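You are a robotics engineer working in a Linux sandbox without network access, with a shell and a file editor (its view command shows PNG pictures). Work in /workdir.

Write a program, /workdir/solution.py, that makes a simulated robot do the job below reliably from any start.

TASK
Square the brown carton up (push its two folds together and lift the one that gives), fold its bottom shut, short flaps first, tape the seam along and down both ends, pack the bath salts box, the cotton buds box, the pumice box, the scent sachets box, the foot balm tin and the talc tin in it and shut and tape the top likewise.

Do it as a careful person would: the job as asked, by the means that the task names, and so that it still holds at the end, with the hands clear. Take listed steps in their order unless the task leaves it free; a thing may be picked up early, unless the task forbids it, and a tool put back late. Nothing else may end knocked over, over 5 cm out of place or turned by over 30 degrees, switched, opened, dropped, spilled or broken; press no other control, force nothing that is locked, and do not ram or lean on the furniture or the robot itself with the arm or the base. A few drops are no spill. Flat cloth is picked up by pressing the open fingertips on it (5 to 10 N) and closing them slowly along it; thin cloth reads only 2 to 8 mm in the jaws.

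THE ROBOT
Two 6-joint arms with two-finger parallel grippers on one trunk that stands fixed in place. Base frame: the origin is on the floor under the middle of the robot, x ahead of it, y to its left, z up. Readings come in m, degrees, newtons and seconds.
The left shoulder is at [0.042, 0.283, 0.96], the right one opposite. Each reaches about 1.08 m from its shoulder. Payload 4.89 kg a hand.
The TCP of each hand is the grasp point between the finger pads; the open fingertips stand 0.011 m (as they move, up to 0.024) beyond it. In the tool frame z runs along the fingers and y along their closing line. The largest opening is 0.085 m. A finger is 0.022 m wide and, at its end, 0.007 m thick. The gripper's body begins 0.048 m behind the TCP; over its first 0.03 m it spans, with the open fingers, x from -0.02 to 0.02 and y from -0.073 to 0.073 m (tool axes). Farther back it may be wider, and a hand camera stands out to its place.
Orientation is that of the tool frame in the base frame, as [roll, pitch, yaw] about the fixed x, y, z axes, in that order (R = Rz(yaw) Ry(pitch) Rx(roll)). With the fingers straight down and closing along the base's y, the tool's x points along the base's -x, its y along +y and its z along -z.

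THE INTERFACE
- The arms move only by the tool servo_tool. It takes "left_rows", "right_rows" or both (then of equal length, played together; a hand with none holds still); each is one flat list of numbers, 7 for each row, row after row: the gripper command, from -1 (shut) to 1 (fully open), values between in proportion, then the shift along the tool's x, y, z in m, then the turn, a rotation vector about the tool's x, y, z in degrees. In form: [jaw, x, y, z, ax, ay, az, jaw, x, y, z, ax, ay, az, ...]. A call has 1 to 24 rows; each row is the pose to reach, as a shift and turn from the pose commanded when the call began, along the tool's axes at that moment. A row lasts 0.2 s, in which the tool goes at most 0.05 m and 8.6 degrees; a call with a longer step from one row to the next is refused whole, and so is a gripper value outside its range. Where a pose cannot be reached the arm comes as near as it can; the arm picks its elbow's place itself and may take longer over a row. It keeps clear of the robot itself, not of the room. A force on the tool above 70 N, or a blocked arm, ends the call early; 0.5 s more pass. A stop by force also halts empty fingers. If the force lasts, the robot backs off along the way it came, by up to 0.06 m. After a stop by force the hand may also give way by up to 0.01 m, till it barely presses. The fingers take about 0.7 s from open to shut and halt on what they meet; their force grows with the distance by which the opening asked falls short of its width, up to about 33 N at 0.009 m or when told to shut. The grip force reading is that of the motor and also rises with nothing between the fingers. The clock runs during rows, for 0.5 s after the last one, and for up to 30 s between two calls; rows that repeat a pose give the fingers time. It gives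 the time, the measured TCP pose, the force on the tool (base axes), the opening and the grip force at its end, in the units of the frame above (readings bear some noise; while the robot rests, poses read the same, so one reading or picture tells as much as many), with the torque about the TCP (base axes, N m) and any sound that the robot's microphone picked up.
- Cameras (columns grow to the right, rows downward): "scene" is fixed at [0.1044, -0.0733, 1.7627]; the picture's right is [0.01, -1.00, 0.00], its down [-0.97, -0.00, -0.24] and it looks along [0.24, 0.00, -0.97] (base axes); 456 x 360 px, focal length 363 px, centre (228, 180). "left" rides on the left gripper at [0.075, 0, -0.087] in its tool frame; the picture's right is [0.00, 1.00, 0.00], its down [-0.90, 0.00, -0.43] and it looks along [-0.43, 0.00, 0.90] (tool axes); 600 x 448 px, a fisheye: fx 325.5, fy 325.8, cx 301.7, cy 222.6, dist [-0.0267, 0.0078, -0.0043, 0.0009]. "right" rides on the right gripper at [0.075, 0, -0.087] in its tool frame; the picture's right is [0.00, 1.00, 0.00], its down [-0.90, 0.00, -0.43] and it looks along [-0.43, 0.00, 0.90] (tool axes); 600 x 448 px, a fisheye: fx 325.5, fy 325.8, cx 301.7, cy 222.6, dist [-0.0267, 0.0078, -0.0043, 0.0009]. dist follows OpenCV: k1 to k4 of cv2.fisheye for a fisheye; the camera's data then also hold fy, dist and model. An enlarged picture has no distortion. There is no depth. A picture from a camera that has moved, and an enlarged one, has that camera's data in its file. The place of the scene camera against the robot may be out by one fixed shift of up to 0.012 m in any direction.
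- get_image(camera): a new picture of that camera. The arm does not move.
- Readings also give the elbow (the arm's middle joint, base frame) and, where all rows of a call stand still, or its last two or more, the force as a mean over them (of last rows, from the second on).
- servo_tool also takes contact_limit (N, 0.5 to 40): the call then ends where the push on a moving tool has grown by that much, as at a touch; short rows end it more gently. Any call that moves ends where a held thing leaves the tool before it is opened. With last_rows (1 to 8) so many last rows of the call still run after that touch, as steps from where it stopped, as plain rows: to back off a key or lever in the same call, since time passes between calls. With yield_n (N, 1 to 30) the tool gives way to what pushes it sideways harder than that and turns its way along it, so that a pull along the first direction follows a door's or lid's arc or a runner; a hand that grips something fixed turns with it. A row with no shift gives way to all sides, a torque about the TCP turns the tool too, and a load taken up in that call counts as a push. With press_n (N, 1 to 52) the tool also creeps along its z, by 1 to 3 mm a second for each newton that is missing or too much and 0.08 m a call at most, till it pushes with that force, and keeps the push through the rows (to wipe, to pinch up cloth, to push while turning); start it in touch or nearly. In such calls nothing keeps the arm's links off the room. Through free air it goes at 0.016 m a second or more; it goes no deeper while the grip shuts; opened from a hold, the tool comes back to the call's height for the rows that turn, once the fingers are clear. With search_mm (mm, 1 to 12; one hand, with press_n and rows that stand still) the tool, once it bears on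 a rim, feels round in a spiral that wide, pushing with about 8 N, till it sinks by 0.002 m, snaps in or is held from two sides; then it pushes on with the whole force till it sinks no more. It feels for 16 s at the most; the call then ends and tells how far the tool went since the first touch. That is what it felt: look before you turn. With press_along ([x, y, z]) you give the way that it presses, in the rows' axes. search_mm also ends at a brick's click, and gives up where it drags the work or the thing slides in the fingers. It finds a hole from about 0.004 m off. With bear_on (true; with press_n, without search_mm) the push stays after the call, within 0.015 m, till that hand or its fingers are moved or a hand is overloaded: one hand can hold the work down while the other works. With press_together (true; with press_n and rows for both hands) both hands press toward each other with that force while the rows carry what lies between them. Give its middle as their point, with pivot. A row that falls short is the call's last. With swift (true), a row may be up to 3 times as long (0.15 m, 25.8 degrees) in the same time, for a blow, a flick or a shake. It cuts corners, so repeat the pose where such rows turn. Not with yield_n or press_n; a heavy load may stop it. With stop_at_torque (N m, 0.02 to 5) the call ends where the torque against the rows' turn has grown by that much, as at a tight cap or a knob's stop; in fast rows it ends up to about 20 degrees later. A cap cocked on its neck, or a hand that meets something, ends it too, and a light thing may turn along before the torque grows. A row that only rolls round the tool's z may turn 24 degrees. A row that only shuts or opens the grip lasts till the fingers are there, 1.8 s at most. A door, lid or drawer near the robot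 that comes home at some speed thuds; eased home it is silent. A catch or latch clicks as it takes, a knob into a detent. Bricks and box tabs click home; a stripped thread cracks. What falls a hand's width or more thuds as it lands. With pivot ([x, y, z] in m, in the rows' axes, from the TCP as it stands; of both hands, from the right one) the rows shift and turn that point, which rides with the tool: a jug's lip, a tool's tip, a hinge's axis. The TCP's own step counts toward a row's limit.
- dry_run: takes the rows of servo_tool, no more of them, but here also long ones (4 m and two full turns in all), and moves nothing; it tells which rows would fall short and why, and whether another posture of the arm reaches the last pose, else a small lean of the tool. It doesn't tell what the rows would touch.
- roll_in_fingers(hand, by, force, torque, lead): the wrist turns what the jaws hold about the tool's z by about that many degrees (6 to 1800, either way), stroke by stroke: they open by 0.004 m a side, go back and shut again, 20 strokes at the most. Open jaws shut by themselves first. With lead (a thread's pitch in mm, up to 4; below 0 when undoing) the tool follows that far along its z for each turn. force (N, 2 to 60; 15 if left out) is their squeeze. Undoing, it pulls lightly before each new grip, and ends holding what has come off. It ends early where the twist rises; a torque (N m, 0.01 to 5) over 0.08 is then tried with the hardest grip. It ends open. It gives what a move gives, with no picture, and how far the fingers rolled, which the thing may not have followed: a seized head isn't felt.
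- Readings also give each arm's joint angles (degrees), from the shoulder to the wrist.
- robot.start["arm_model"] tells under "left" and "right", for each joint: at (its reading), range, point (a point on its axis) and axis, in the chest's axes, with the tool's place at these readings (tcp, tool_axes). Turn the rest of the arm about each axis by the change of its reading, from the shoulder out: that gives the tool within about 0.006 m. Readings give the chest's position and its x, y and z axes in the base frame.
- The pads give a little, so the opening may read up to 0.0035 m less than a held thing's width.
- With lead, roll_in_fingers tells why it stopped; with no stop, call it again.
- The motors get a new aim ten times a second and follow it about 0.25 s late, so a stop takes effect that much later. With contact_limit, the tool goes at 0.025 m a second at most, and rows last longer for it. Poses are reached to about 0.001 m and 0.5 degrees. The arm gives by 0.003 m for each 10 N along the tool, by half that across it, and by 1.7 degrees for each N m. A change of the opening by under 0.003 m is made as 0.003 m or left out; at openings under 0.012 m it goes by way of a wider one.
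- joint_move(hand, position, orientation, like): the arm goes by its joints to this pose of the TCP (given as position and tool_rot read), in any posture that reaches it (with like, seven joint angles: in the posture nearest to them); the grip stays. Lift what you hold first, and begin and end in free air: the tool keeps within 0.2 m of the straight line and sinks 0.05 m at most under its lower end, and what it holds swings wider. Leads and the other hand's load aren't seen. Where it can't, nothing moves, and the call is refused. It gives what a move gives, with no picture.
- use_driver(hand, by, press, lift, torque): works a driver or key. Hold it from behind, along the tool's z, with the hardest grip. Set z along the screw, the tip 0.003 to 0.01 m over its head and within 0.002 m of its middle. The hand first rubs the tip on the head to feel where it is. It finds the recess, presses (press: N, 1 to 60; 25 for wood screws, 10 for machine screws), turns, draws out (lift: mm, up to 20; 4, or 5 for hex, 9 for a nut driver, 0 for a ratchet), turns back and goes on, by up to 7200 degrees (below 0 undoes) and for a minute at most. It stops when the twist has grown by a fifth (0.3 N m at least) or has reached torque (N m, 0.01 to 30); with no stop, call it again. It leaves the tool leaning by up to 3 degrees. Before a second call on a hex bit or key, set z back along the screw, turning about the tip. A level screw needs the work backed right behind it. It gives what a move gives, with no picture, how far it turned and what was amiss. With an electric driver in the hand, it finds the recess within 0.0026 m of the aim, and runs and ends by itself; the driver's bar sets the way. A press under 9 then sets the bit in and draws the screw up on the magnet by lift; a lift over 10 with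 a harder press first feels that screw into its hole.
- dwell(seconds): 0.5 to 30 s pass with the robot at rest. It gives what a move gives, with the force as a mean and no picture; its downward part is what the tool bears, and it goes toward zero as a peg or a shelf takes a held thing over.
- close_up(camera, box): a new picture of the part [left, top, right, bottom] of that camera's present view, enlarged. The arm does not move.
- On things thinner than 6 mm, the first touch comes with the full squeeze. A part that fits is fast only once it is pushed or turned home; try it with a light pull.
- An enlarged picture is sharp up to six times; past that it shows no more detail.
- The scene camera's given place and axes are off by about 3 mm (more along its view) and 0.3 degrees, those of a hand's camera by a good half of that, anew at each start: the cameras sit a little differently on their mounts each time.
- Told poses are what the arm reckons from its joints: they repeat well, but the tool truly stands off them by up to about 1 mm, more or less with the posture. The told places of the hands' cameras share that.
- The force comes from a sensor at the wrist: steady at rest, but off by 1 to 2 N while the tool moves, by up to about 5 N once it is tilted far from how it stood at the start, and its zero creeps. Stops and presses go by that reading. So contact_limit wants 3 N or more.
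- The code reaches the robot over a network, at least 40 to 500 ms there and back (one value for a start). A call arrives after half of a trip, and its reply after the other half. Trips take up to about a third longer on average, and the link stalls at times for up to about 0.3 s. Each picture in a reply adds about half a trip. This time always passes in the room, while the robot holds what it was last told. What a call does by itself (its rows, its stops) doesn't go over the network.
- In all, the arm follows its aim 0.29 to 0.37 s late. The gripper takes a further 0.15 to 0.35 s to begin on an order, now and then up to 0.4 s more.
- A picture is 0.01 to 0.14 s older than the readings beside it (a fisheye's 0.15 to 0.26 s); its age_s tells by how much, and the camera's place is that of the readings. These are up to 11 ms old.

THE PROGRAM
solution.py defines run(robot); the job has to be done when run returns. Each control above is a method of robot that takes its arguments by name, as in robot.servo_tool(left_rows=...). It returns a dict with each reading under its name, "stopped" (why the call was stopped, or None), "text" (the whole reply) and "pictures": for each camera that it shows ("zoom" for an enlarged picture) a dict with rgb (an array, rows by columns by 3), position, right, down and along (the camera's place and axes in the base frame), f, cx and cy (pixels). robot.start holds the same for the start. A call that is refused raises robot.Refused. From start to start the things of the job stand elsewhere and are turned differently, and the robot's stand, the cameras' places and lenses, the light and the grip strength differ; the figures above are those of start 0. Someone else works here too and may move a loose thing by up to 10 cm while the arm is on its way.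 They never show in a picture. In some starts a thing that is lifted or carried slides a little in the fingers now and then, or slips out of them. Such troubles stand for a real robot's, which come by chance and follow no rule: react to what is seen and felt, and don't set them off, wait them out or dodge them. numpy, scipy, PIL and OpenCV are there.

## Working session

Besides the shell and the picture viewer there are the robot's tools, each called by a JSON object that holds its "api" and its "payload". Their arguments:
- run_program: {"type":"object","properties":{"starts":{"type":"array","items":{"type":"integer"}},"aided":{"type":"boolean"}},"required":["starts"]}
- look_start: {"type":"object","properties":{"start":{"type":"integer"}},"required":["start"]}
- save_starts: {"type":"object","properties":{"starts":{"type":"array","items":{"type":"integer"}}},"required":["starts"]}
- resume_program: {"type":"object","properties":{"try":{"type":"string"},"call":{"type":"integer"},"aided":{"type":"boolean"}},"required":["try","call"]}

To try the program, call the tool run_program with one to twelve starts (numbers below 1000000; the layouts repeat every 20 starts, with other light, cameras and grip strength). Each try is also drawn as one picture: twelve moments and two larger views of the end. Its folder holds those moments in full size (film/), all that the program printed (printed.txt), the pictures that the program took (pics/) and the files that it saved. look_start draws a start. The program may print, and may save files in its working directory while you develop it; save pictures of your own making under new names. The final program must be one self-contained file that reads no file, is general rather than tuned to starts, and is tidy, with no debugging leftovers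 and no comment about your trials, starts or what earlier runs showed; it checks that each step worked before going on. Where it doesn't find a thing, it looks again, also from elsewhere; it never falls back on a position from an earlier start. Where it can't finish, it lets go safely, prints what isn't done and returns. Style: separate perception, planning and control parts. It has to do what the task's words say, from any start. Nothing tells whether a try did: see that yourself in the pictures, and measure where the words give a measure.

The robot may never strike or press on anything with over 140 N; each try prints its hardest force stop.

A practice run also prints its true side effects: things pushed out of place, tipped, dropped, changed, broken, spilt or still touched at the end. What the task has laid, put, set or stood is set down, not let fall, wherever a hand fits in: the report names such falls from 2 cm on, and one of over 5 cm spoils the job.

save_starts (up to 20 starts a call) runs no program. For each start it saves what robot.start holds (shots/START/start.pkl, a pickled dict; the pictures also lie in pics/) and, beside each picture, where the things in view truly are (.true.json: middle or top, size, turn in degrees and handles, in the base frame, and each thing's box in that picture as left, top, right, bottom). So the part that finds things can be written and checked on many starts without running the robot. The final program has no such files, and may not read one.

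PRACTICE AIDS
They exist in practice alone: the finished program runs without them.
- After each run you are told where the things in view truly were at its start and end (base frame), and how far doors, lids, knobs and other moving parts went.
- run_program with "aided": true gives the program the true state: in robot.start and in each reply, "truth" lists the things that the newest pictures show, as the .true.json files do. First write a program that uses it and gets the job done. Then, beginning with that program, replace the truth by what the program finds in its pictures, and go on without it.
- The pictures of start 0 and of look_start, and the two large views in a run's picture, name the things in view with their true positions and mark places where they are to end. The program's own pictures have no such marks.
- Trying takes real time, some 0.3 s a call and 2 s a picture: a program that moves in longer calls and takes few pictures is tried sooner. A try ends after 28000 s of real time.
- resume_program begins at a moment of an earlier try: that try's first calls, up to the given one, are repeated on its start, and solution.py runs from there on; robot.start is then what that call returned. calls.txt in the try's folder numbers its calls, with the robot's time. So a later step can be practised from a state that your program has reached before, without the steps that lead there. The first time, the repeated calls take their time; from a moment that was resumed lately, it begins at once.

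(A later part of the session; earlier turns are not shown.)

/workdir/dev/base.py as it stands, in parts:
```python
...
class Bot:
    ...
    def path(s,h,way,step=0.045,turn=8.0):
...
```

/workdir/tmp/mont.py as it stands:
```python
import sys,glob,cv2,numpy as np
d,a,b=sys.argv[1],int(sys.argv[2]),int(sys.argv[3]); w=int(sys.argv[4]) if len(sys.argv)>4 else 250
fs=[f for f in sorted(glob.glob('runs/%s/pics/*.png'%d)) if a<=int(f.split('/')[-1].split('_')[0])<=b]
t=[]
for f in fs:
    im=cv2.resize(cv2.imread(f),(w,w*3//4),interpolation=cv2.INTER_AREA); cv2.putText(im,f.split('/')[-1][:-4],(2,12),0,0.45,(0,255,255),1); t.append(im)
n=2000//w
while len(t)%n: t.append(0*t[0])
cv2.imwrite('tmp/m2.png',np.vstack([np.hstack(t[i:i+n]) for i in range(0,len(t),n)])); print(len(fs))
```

View /workdir/tmp/m2.png

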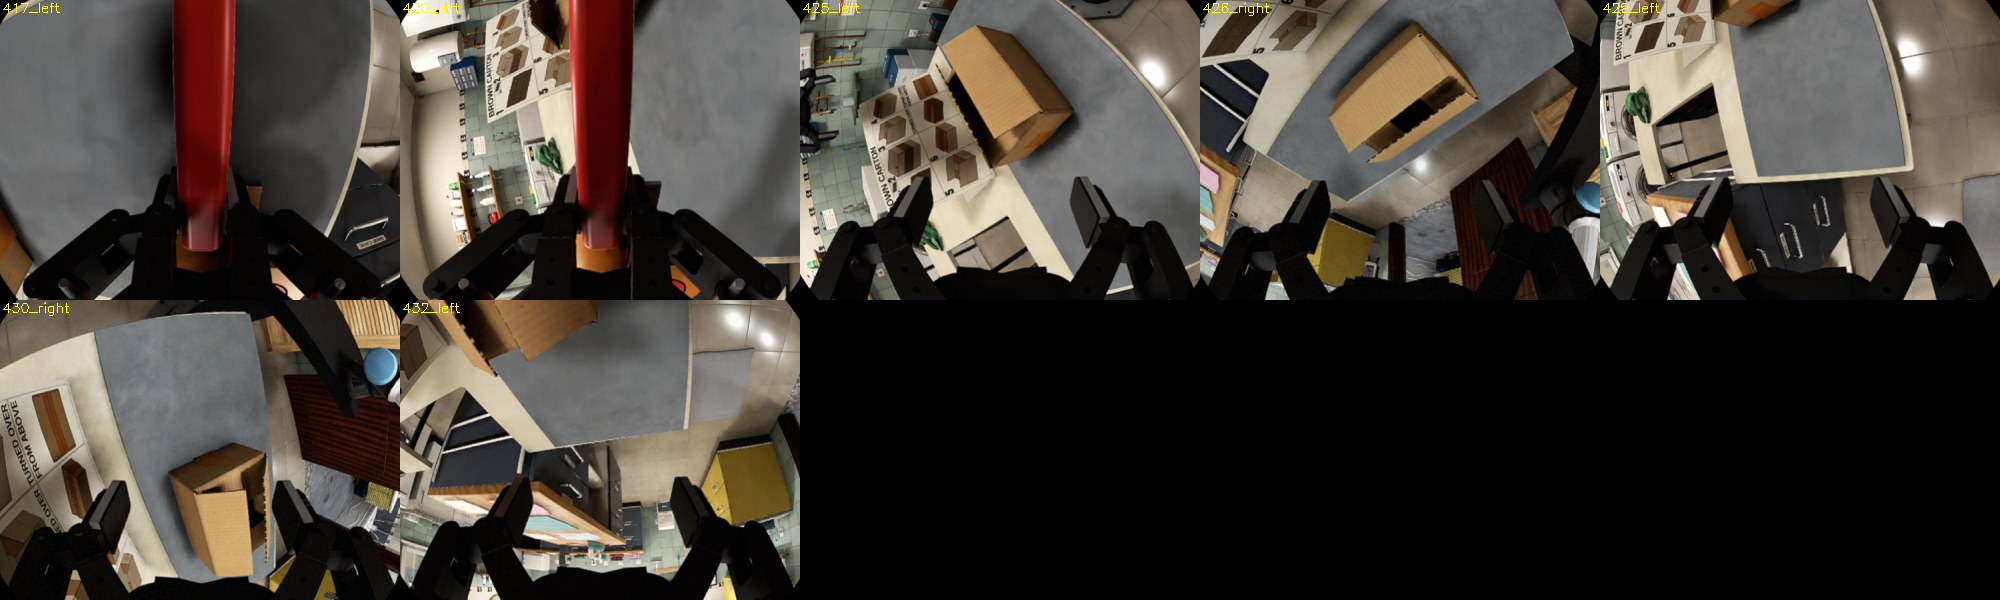

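```bash
cd /workdir && ls runs/099_start186; awk '$1+0>=415 && $1+0<=426' runs/099_start186/calls.txt | cut -c1-260; python3 - <<'E'
import glob,cv2,numpy as np,os
def get(s,nums):
    out=[]
    for n in nums:
        for f in sorted(glob.glob(f'runs/099_start{s}/pics/{n:03d}_*.png')+glob.glob(f'runs/099_start{s}/pics/{n:03d}_*.jpg')):
            im=cv2.resize(cv2.imread(f),(500,373)); cv2.putText(im,f'{s} {os.path.basename(f)}',(3,16),0,.55,(0,255,255),2); out.append(im)
    return out
ims=get(181,[204,205,475,476])+get(184,[506,507])
while len(ims)%3: ims.append(np.zeros_like(ims[0]))
cv2.imwrite('tmp/m3.png',np.vstack([np.hstack(ims[i:i+3]) for i in range(0,len(ims),3)]))
E
python3 tmp/mont.py 099_start184 445 507 330
```

```text
calls.txt
faces.pkl
film
film.png
pics
printed.txt
solution.py
415 1054.5 s get_image
416 1054.9 s get_image
417 1063.9 s servo_tool
418 1068.0 s servo_tool
419 1073.0 s servo_tool
420 1075.4 s servo_tool
421 1075.6 s get_image
422 1080.7 s servo_tool
423 1084.1 s servo_tool
424 1084.4 s get_image
425 1090.8 s servo_tool
426 1091.0 s get_image
18
```

View /workdir/tmp/m3.png

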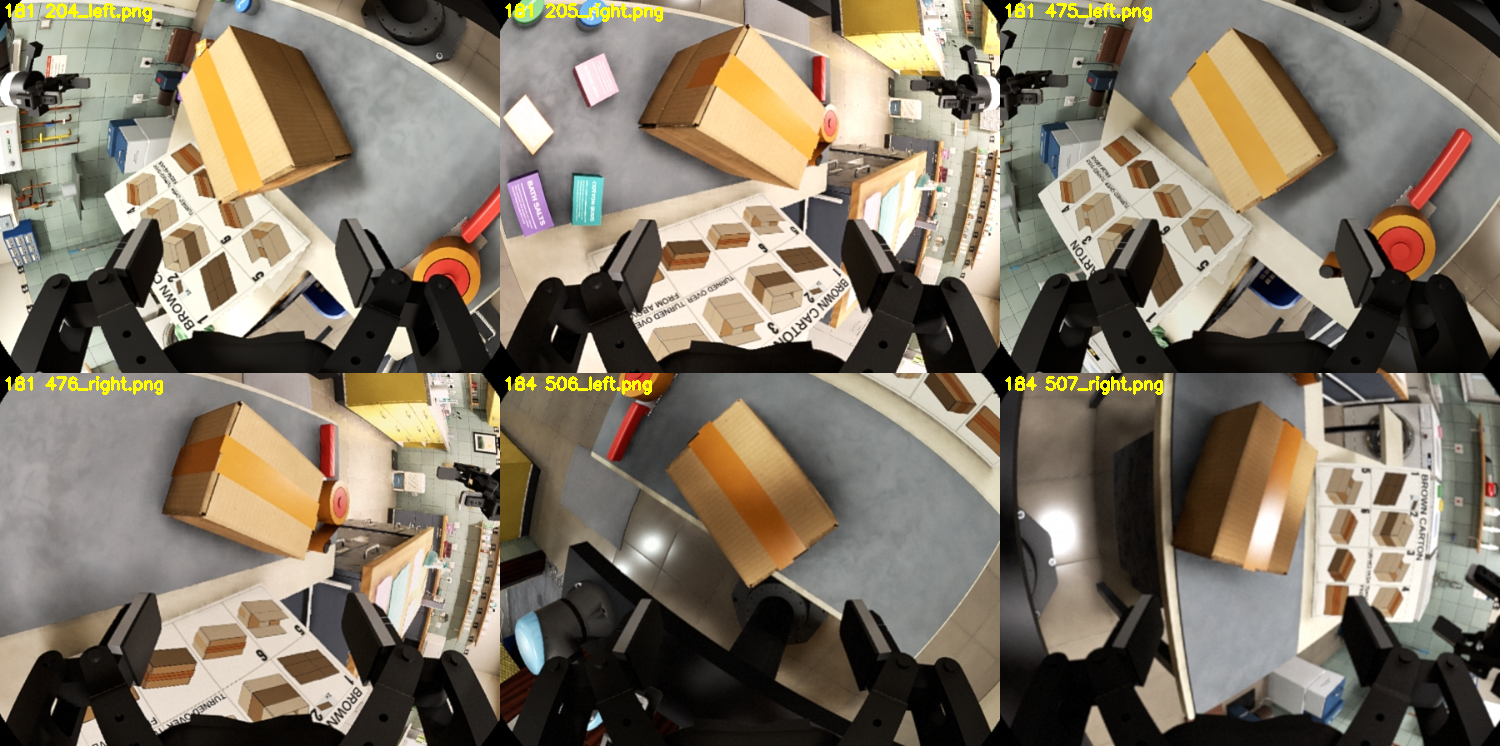

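View /workdir/tmp/m2.png

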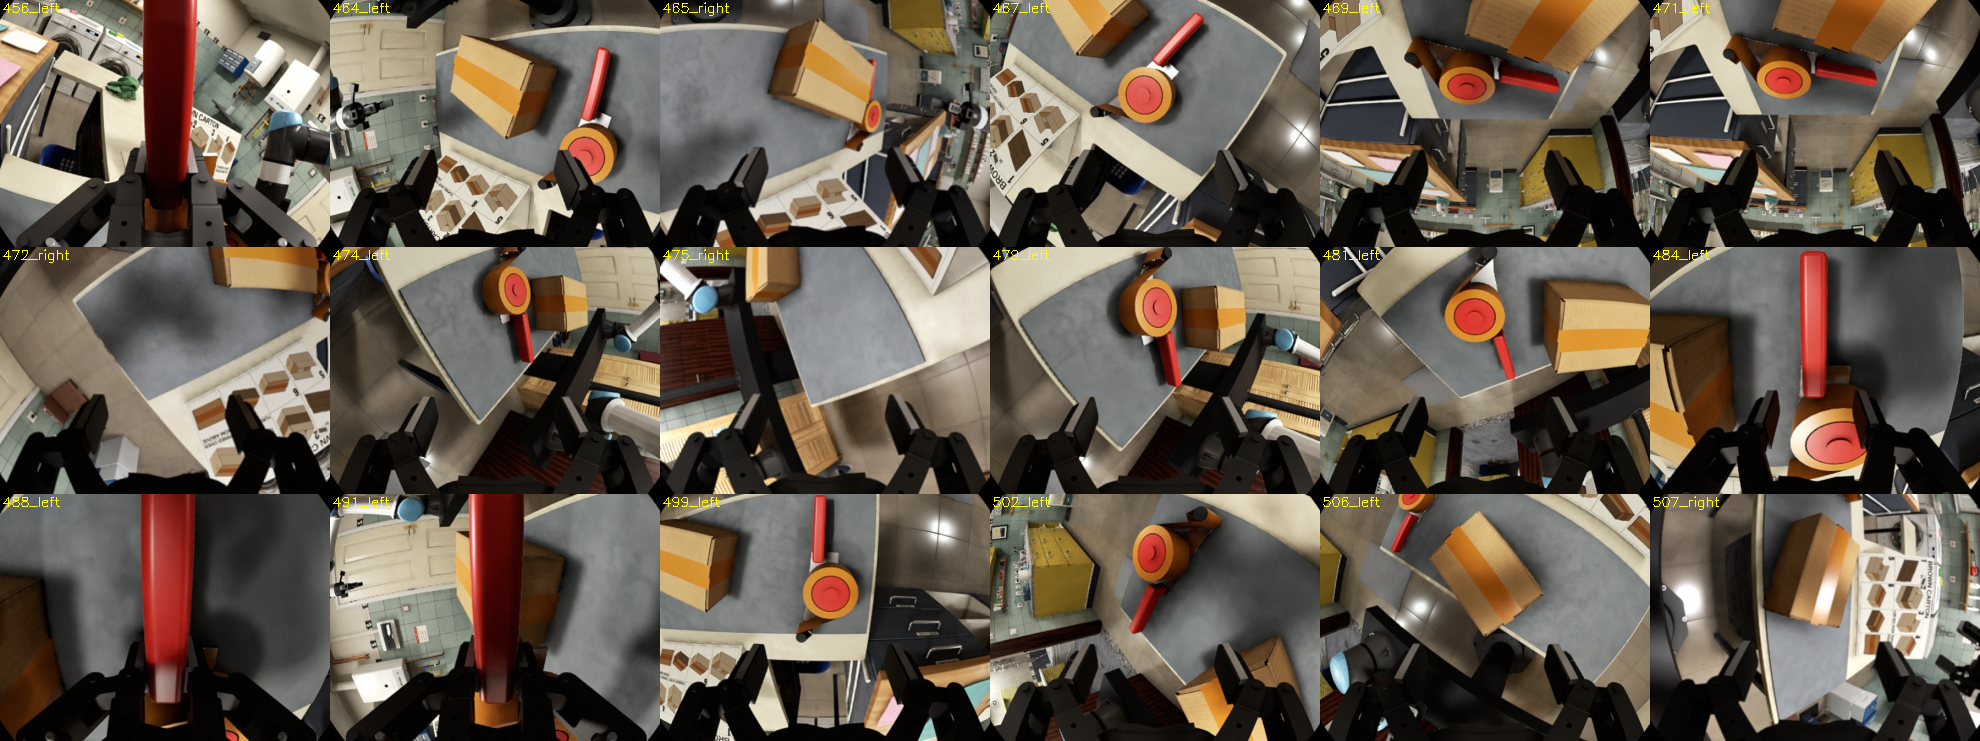

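```bash
cd /workdir && ls runs/099_start181/pics | grep png | tr '\n' ' '; ls runs/099_start181/film; python3 - <<'E'
import glob,cv2,numpy as np,os
def get(s,a,b,w=400):
    out=[]
    for f in sorted(glob.glob(f'runs/099_start{s}/pics/*.png')):
        n=int(os.path.basename(f).split('_')[0])
        if a<=n<=b:
            im=cv2.resize(cv2.imread(f),(w,w*3//4)); cv2.putText(im,f'{s} {os.path.basename(f)}',(3,16),0,.55,(0,255,255),2); out.append(im)
    return out
def save(ims,n,name):
    while len(ims)%n: ims.append(np.zeros_like(ims[0]))
    cv2.imwrite(name,np.vstack([np.hstack(ims[i:i+n]) for i in range(0,len(ims),n)]))
save(get(181,206,262)[:10]+get(181,477,600)[:5],5,'tmp/m3.png')
ims=[]
for s,n in [(180,277),(183,306),(188,268),(189,297),(189,383),(191,128)]:
    r=get(s,n-14,n-1,330)[-2:]+get(s,n,n+14,330)[:4]
    while len(r)<6: r.append(np.zeros_like(r[0]))
    ims+=r
save(ims,6,'tmp/m2.png')
E
for s in 180 181 182 183 184 185 186 187 188 189 190 191; do echo "$s: $(cat runs/099_start$s/printed.txt | tr '\n' ' ')"; done
```

```text
000_left.png 000_right.png 000_scene.png 003_scene.png 005_left.png 006_right.png 009_left.png 010_right.png 013_left.png 015_left.png 018_left.png 019_right.png 031_left.png 032_right.png 036_scene.png 047_left.png 048_right.png 052_scene.png 053_left.png 054_right.png 063_left.png 064_right.png 068_scene.png 069_left.png 070_right.png 080_left.png 081_right.png 085_scene.png 086_left.png 087_right.png 093_left.png 094_right.png 097_scene.png 098_left.png 099_right.png 115_left.png 116_right.png 120_left.png 122_left.png 124_left.png 129_left.png 132_left.png 140_left.png 141_scene.png 142_left.png 143_right.png 192_left.png 204_left.png 205_right.png 207_left.png 208_right.png 210_left.png 212_left.png 218_scene.png 219_left.png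 220_right.png 229_left.png 230_right.png 235_scene.png 236_left.png 237_right.png 246_left.png 247_right.png 249_right.png 257_scene.png 258_left.png 259_right.png 268_right.png 275_scene.png 276_left.png 277_right.png 287_left.png 295_scene.png 296_left.png 297_right.png 308_left.png 315_scene.png 316_left.png 317_right.png 327_left.png 335_scene.png 336_left.png 337_right.png 347_left.png 353_scene.png 354_left.png 355_right.png 367_scene.png 368_left.png 369_right.png 374_left.png 375_right.png 378_scene.png 379_left.png 380_right.png 391_left.png 392_right.png 396_left.png 398_left.png 400_left.png 404_left.png 407_left.png 413_left.png 414_scene.png 415_left.png 416_right.png 463_left.png 475_left.png 476_right.png 478_left.png 480_left.png 483_left.png 484_right.png 486_left.png 488_left.png 00_0s.png
01_48s.png
02_110s.png
03_169s.png
04_217s.png
05_336s.png
06_484s.png
07_642s.png
08_719s.png
09_792s.png
10_940s.png
11_1058s.png
180: 
181: 
182: 
183: 
184: 
185: 
186: Stopped: the tape gun is not to be seen. Not done: tape the top; put the tape gun back. Not packed: nothing. 
187: 
188: 
189: 
190: 
191: 
```

View /workdir/tmp/m3.png

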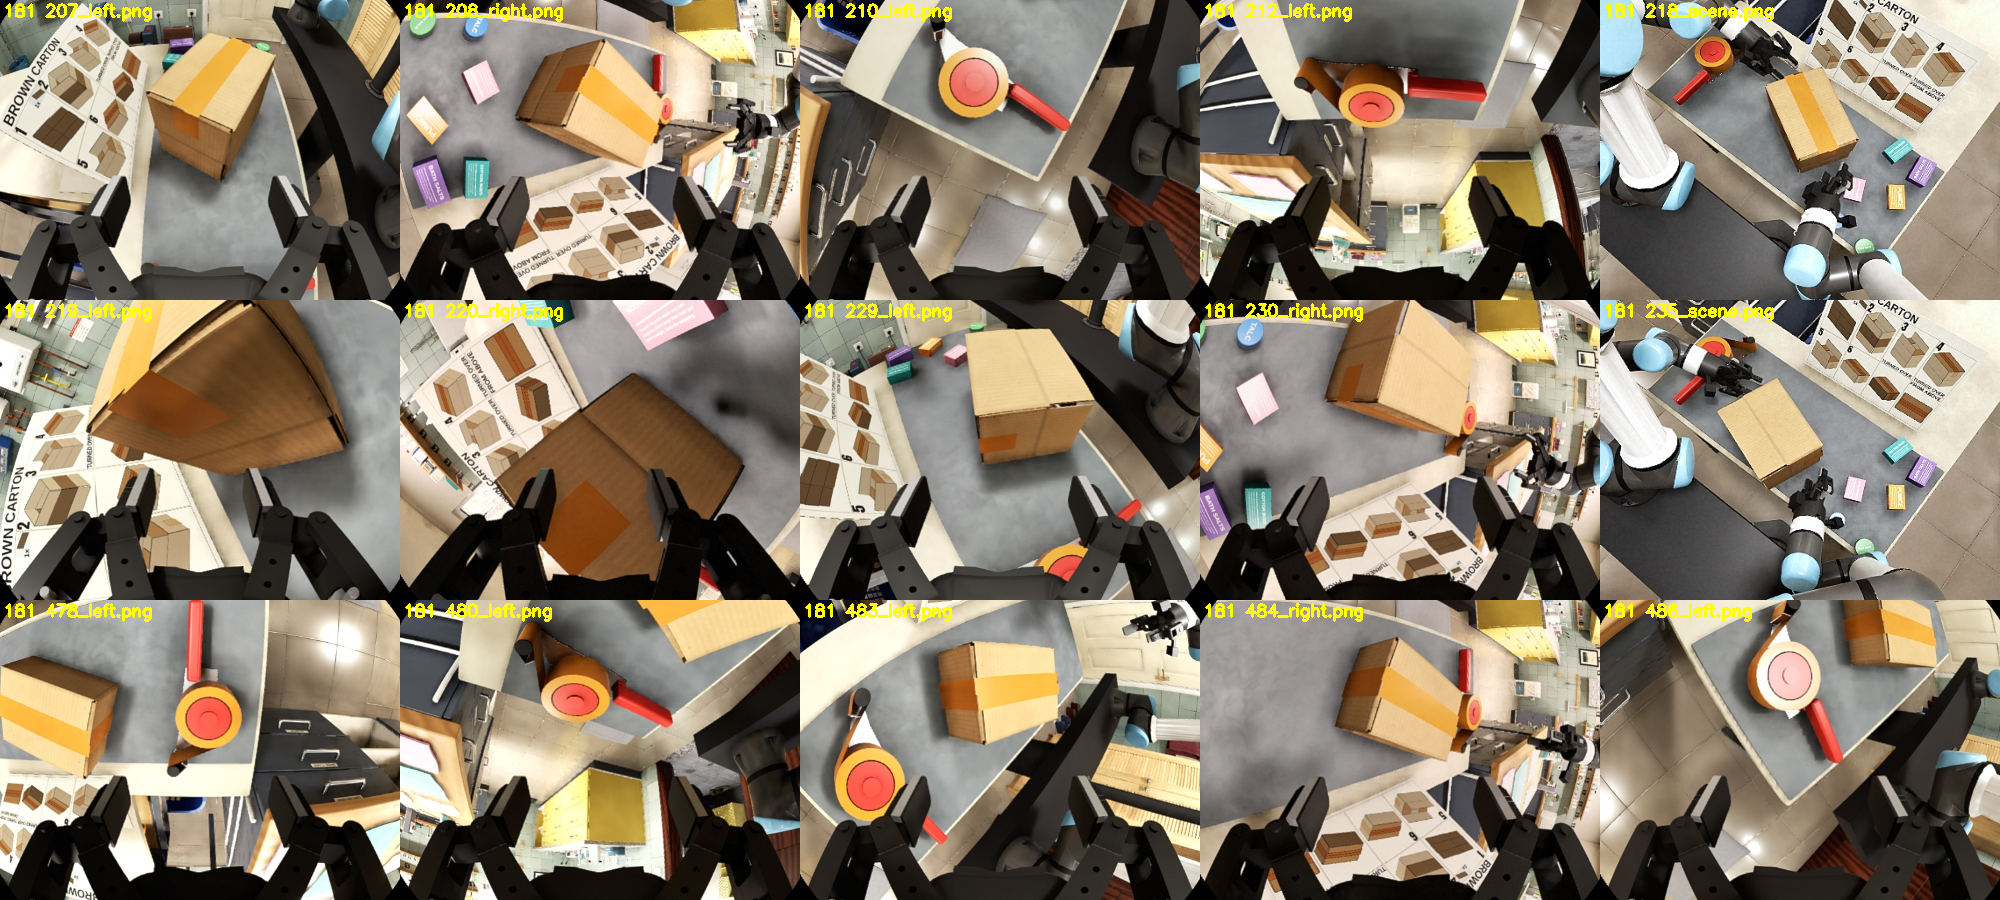

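View /workdir/tmp/m2.png

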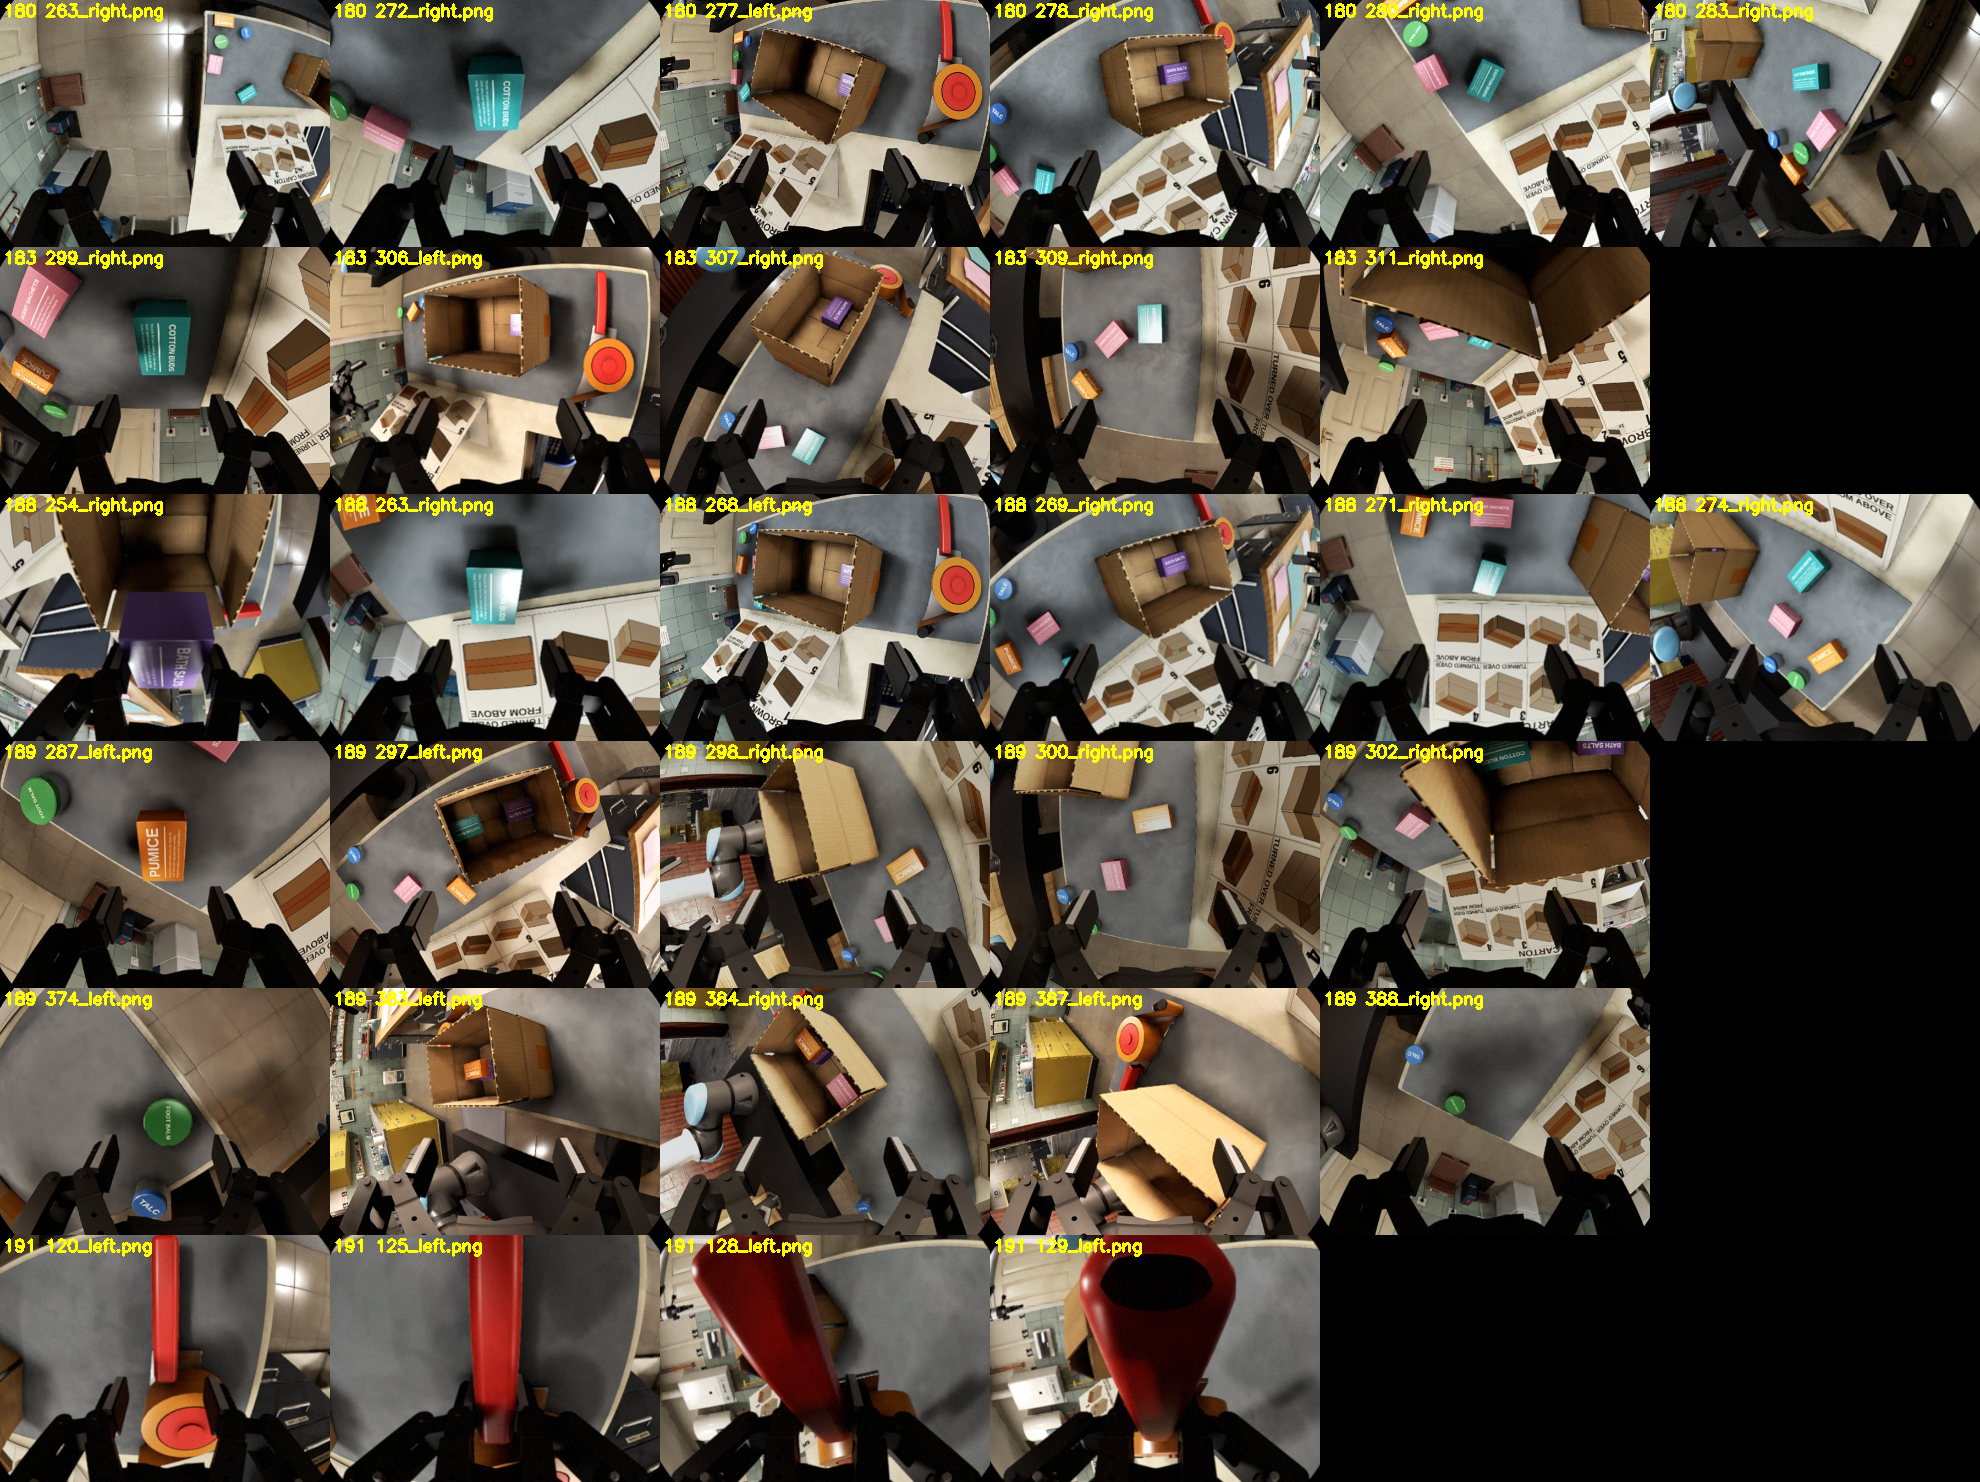

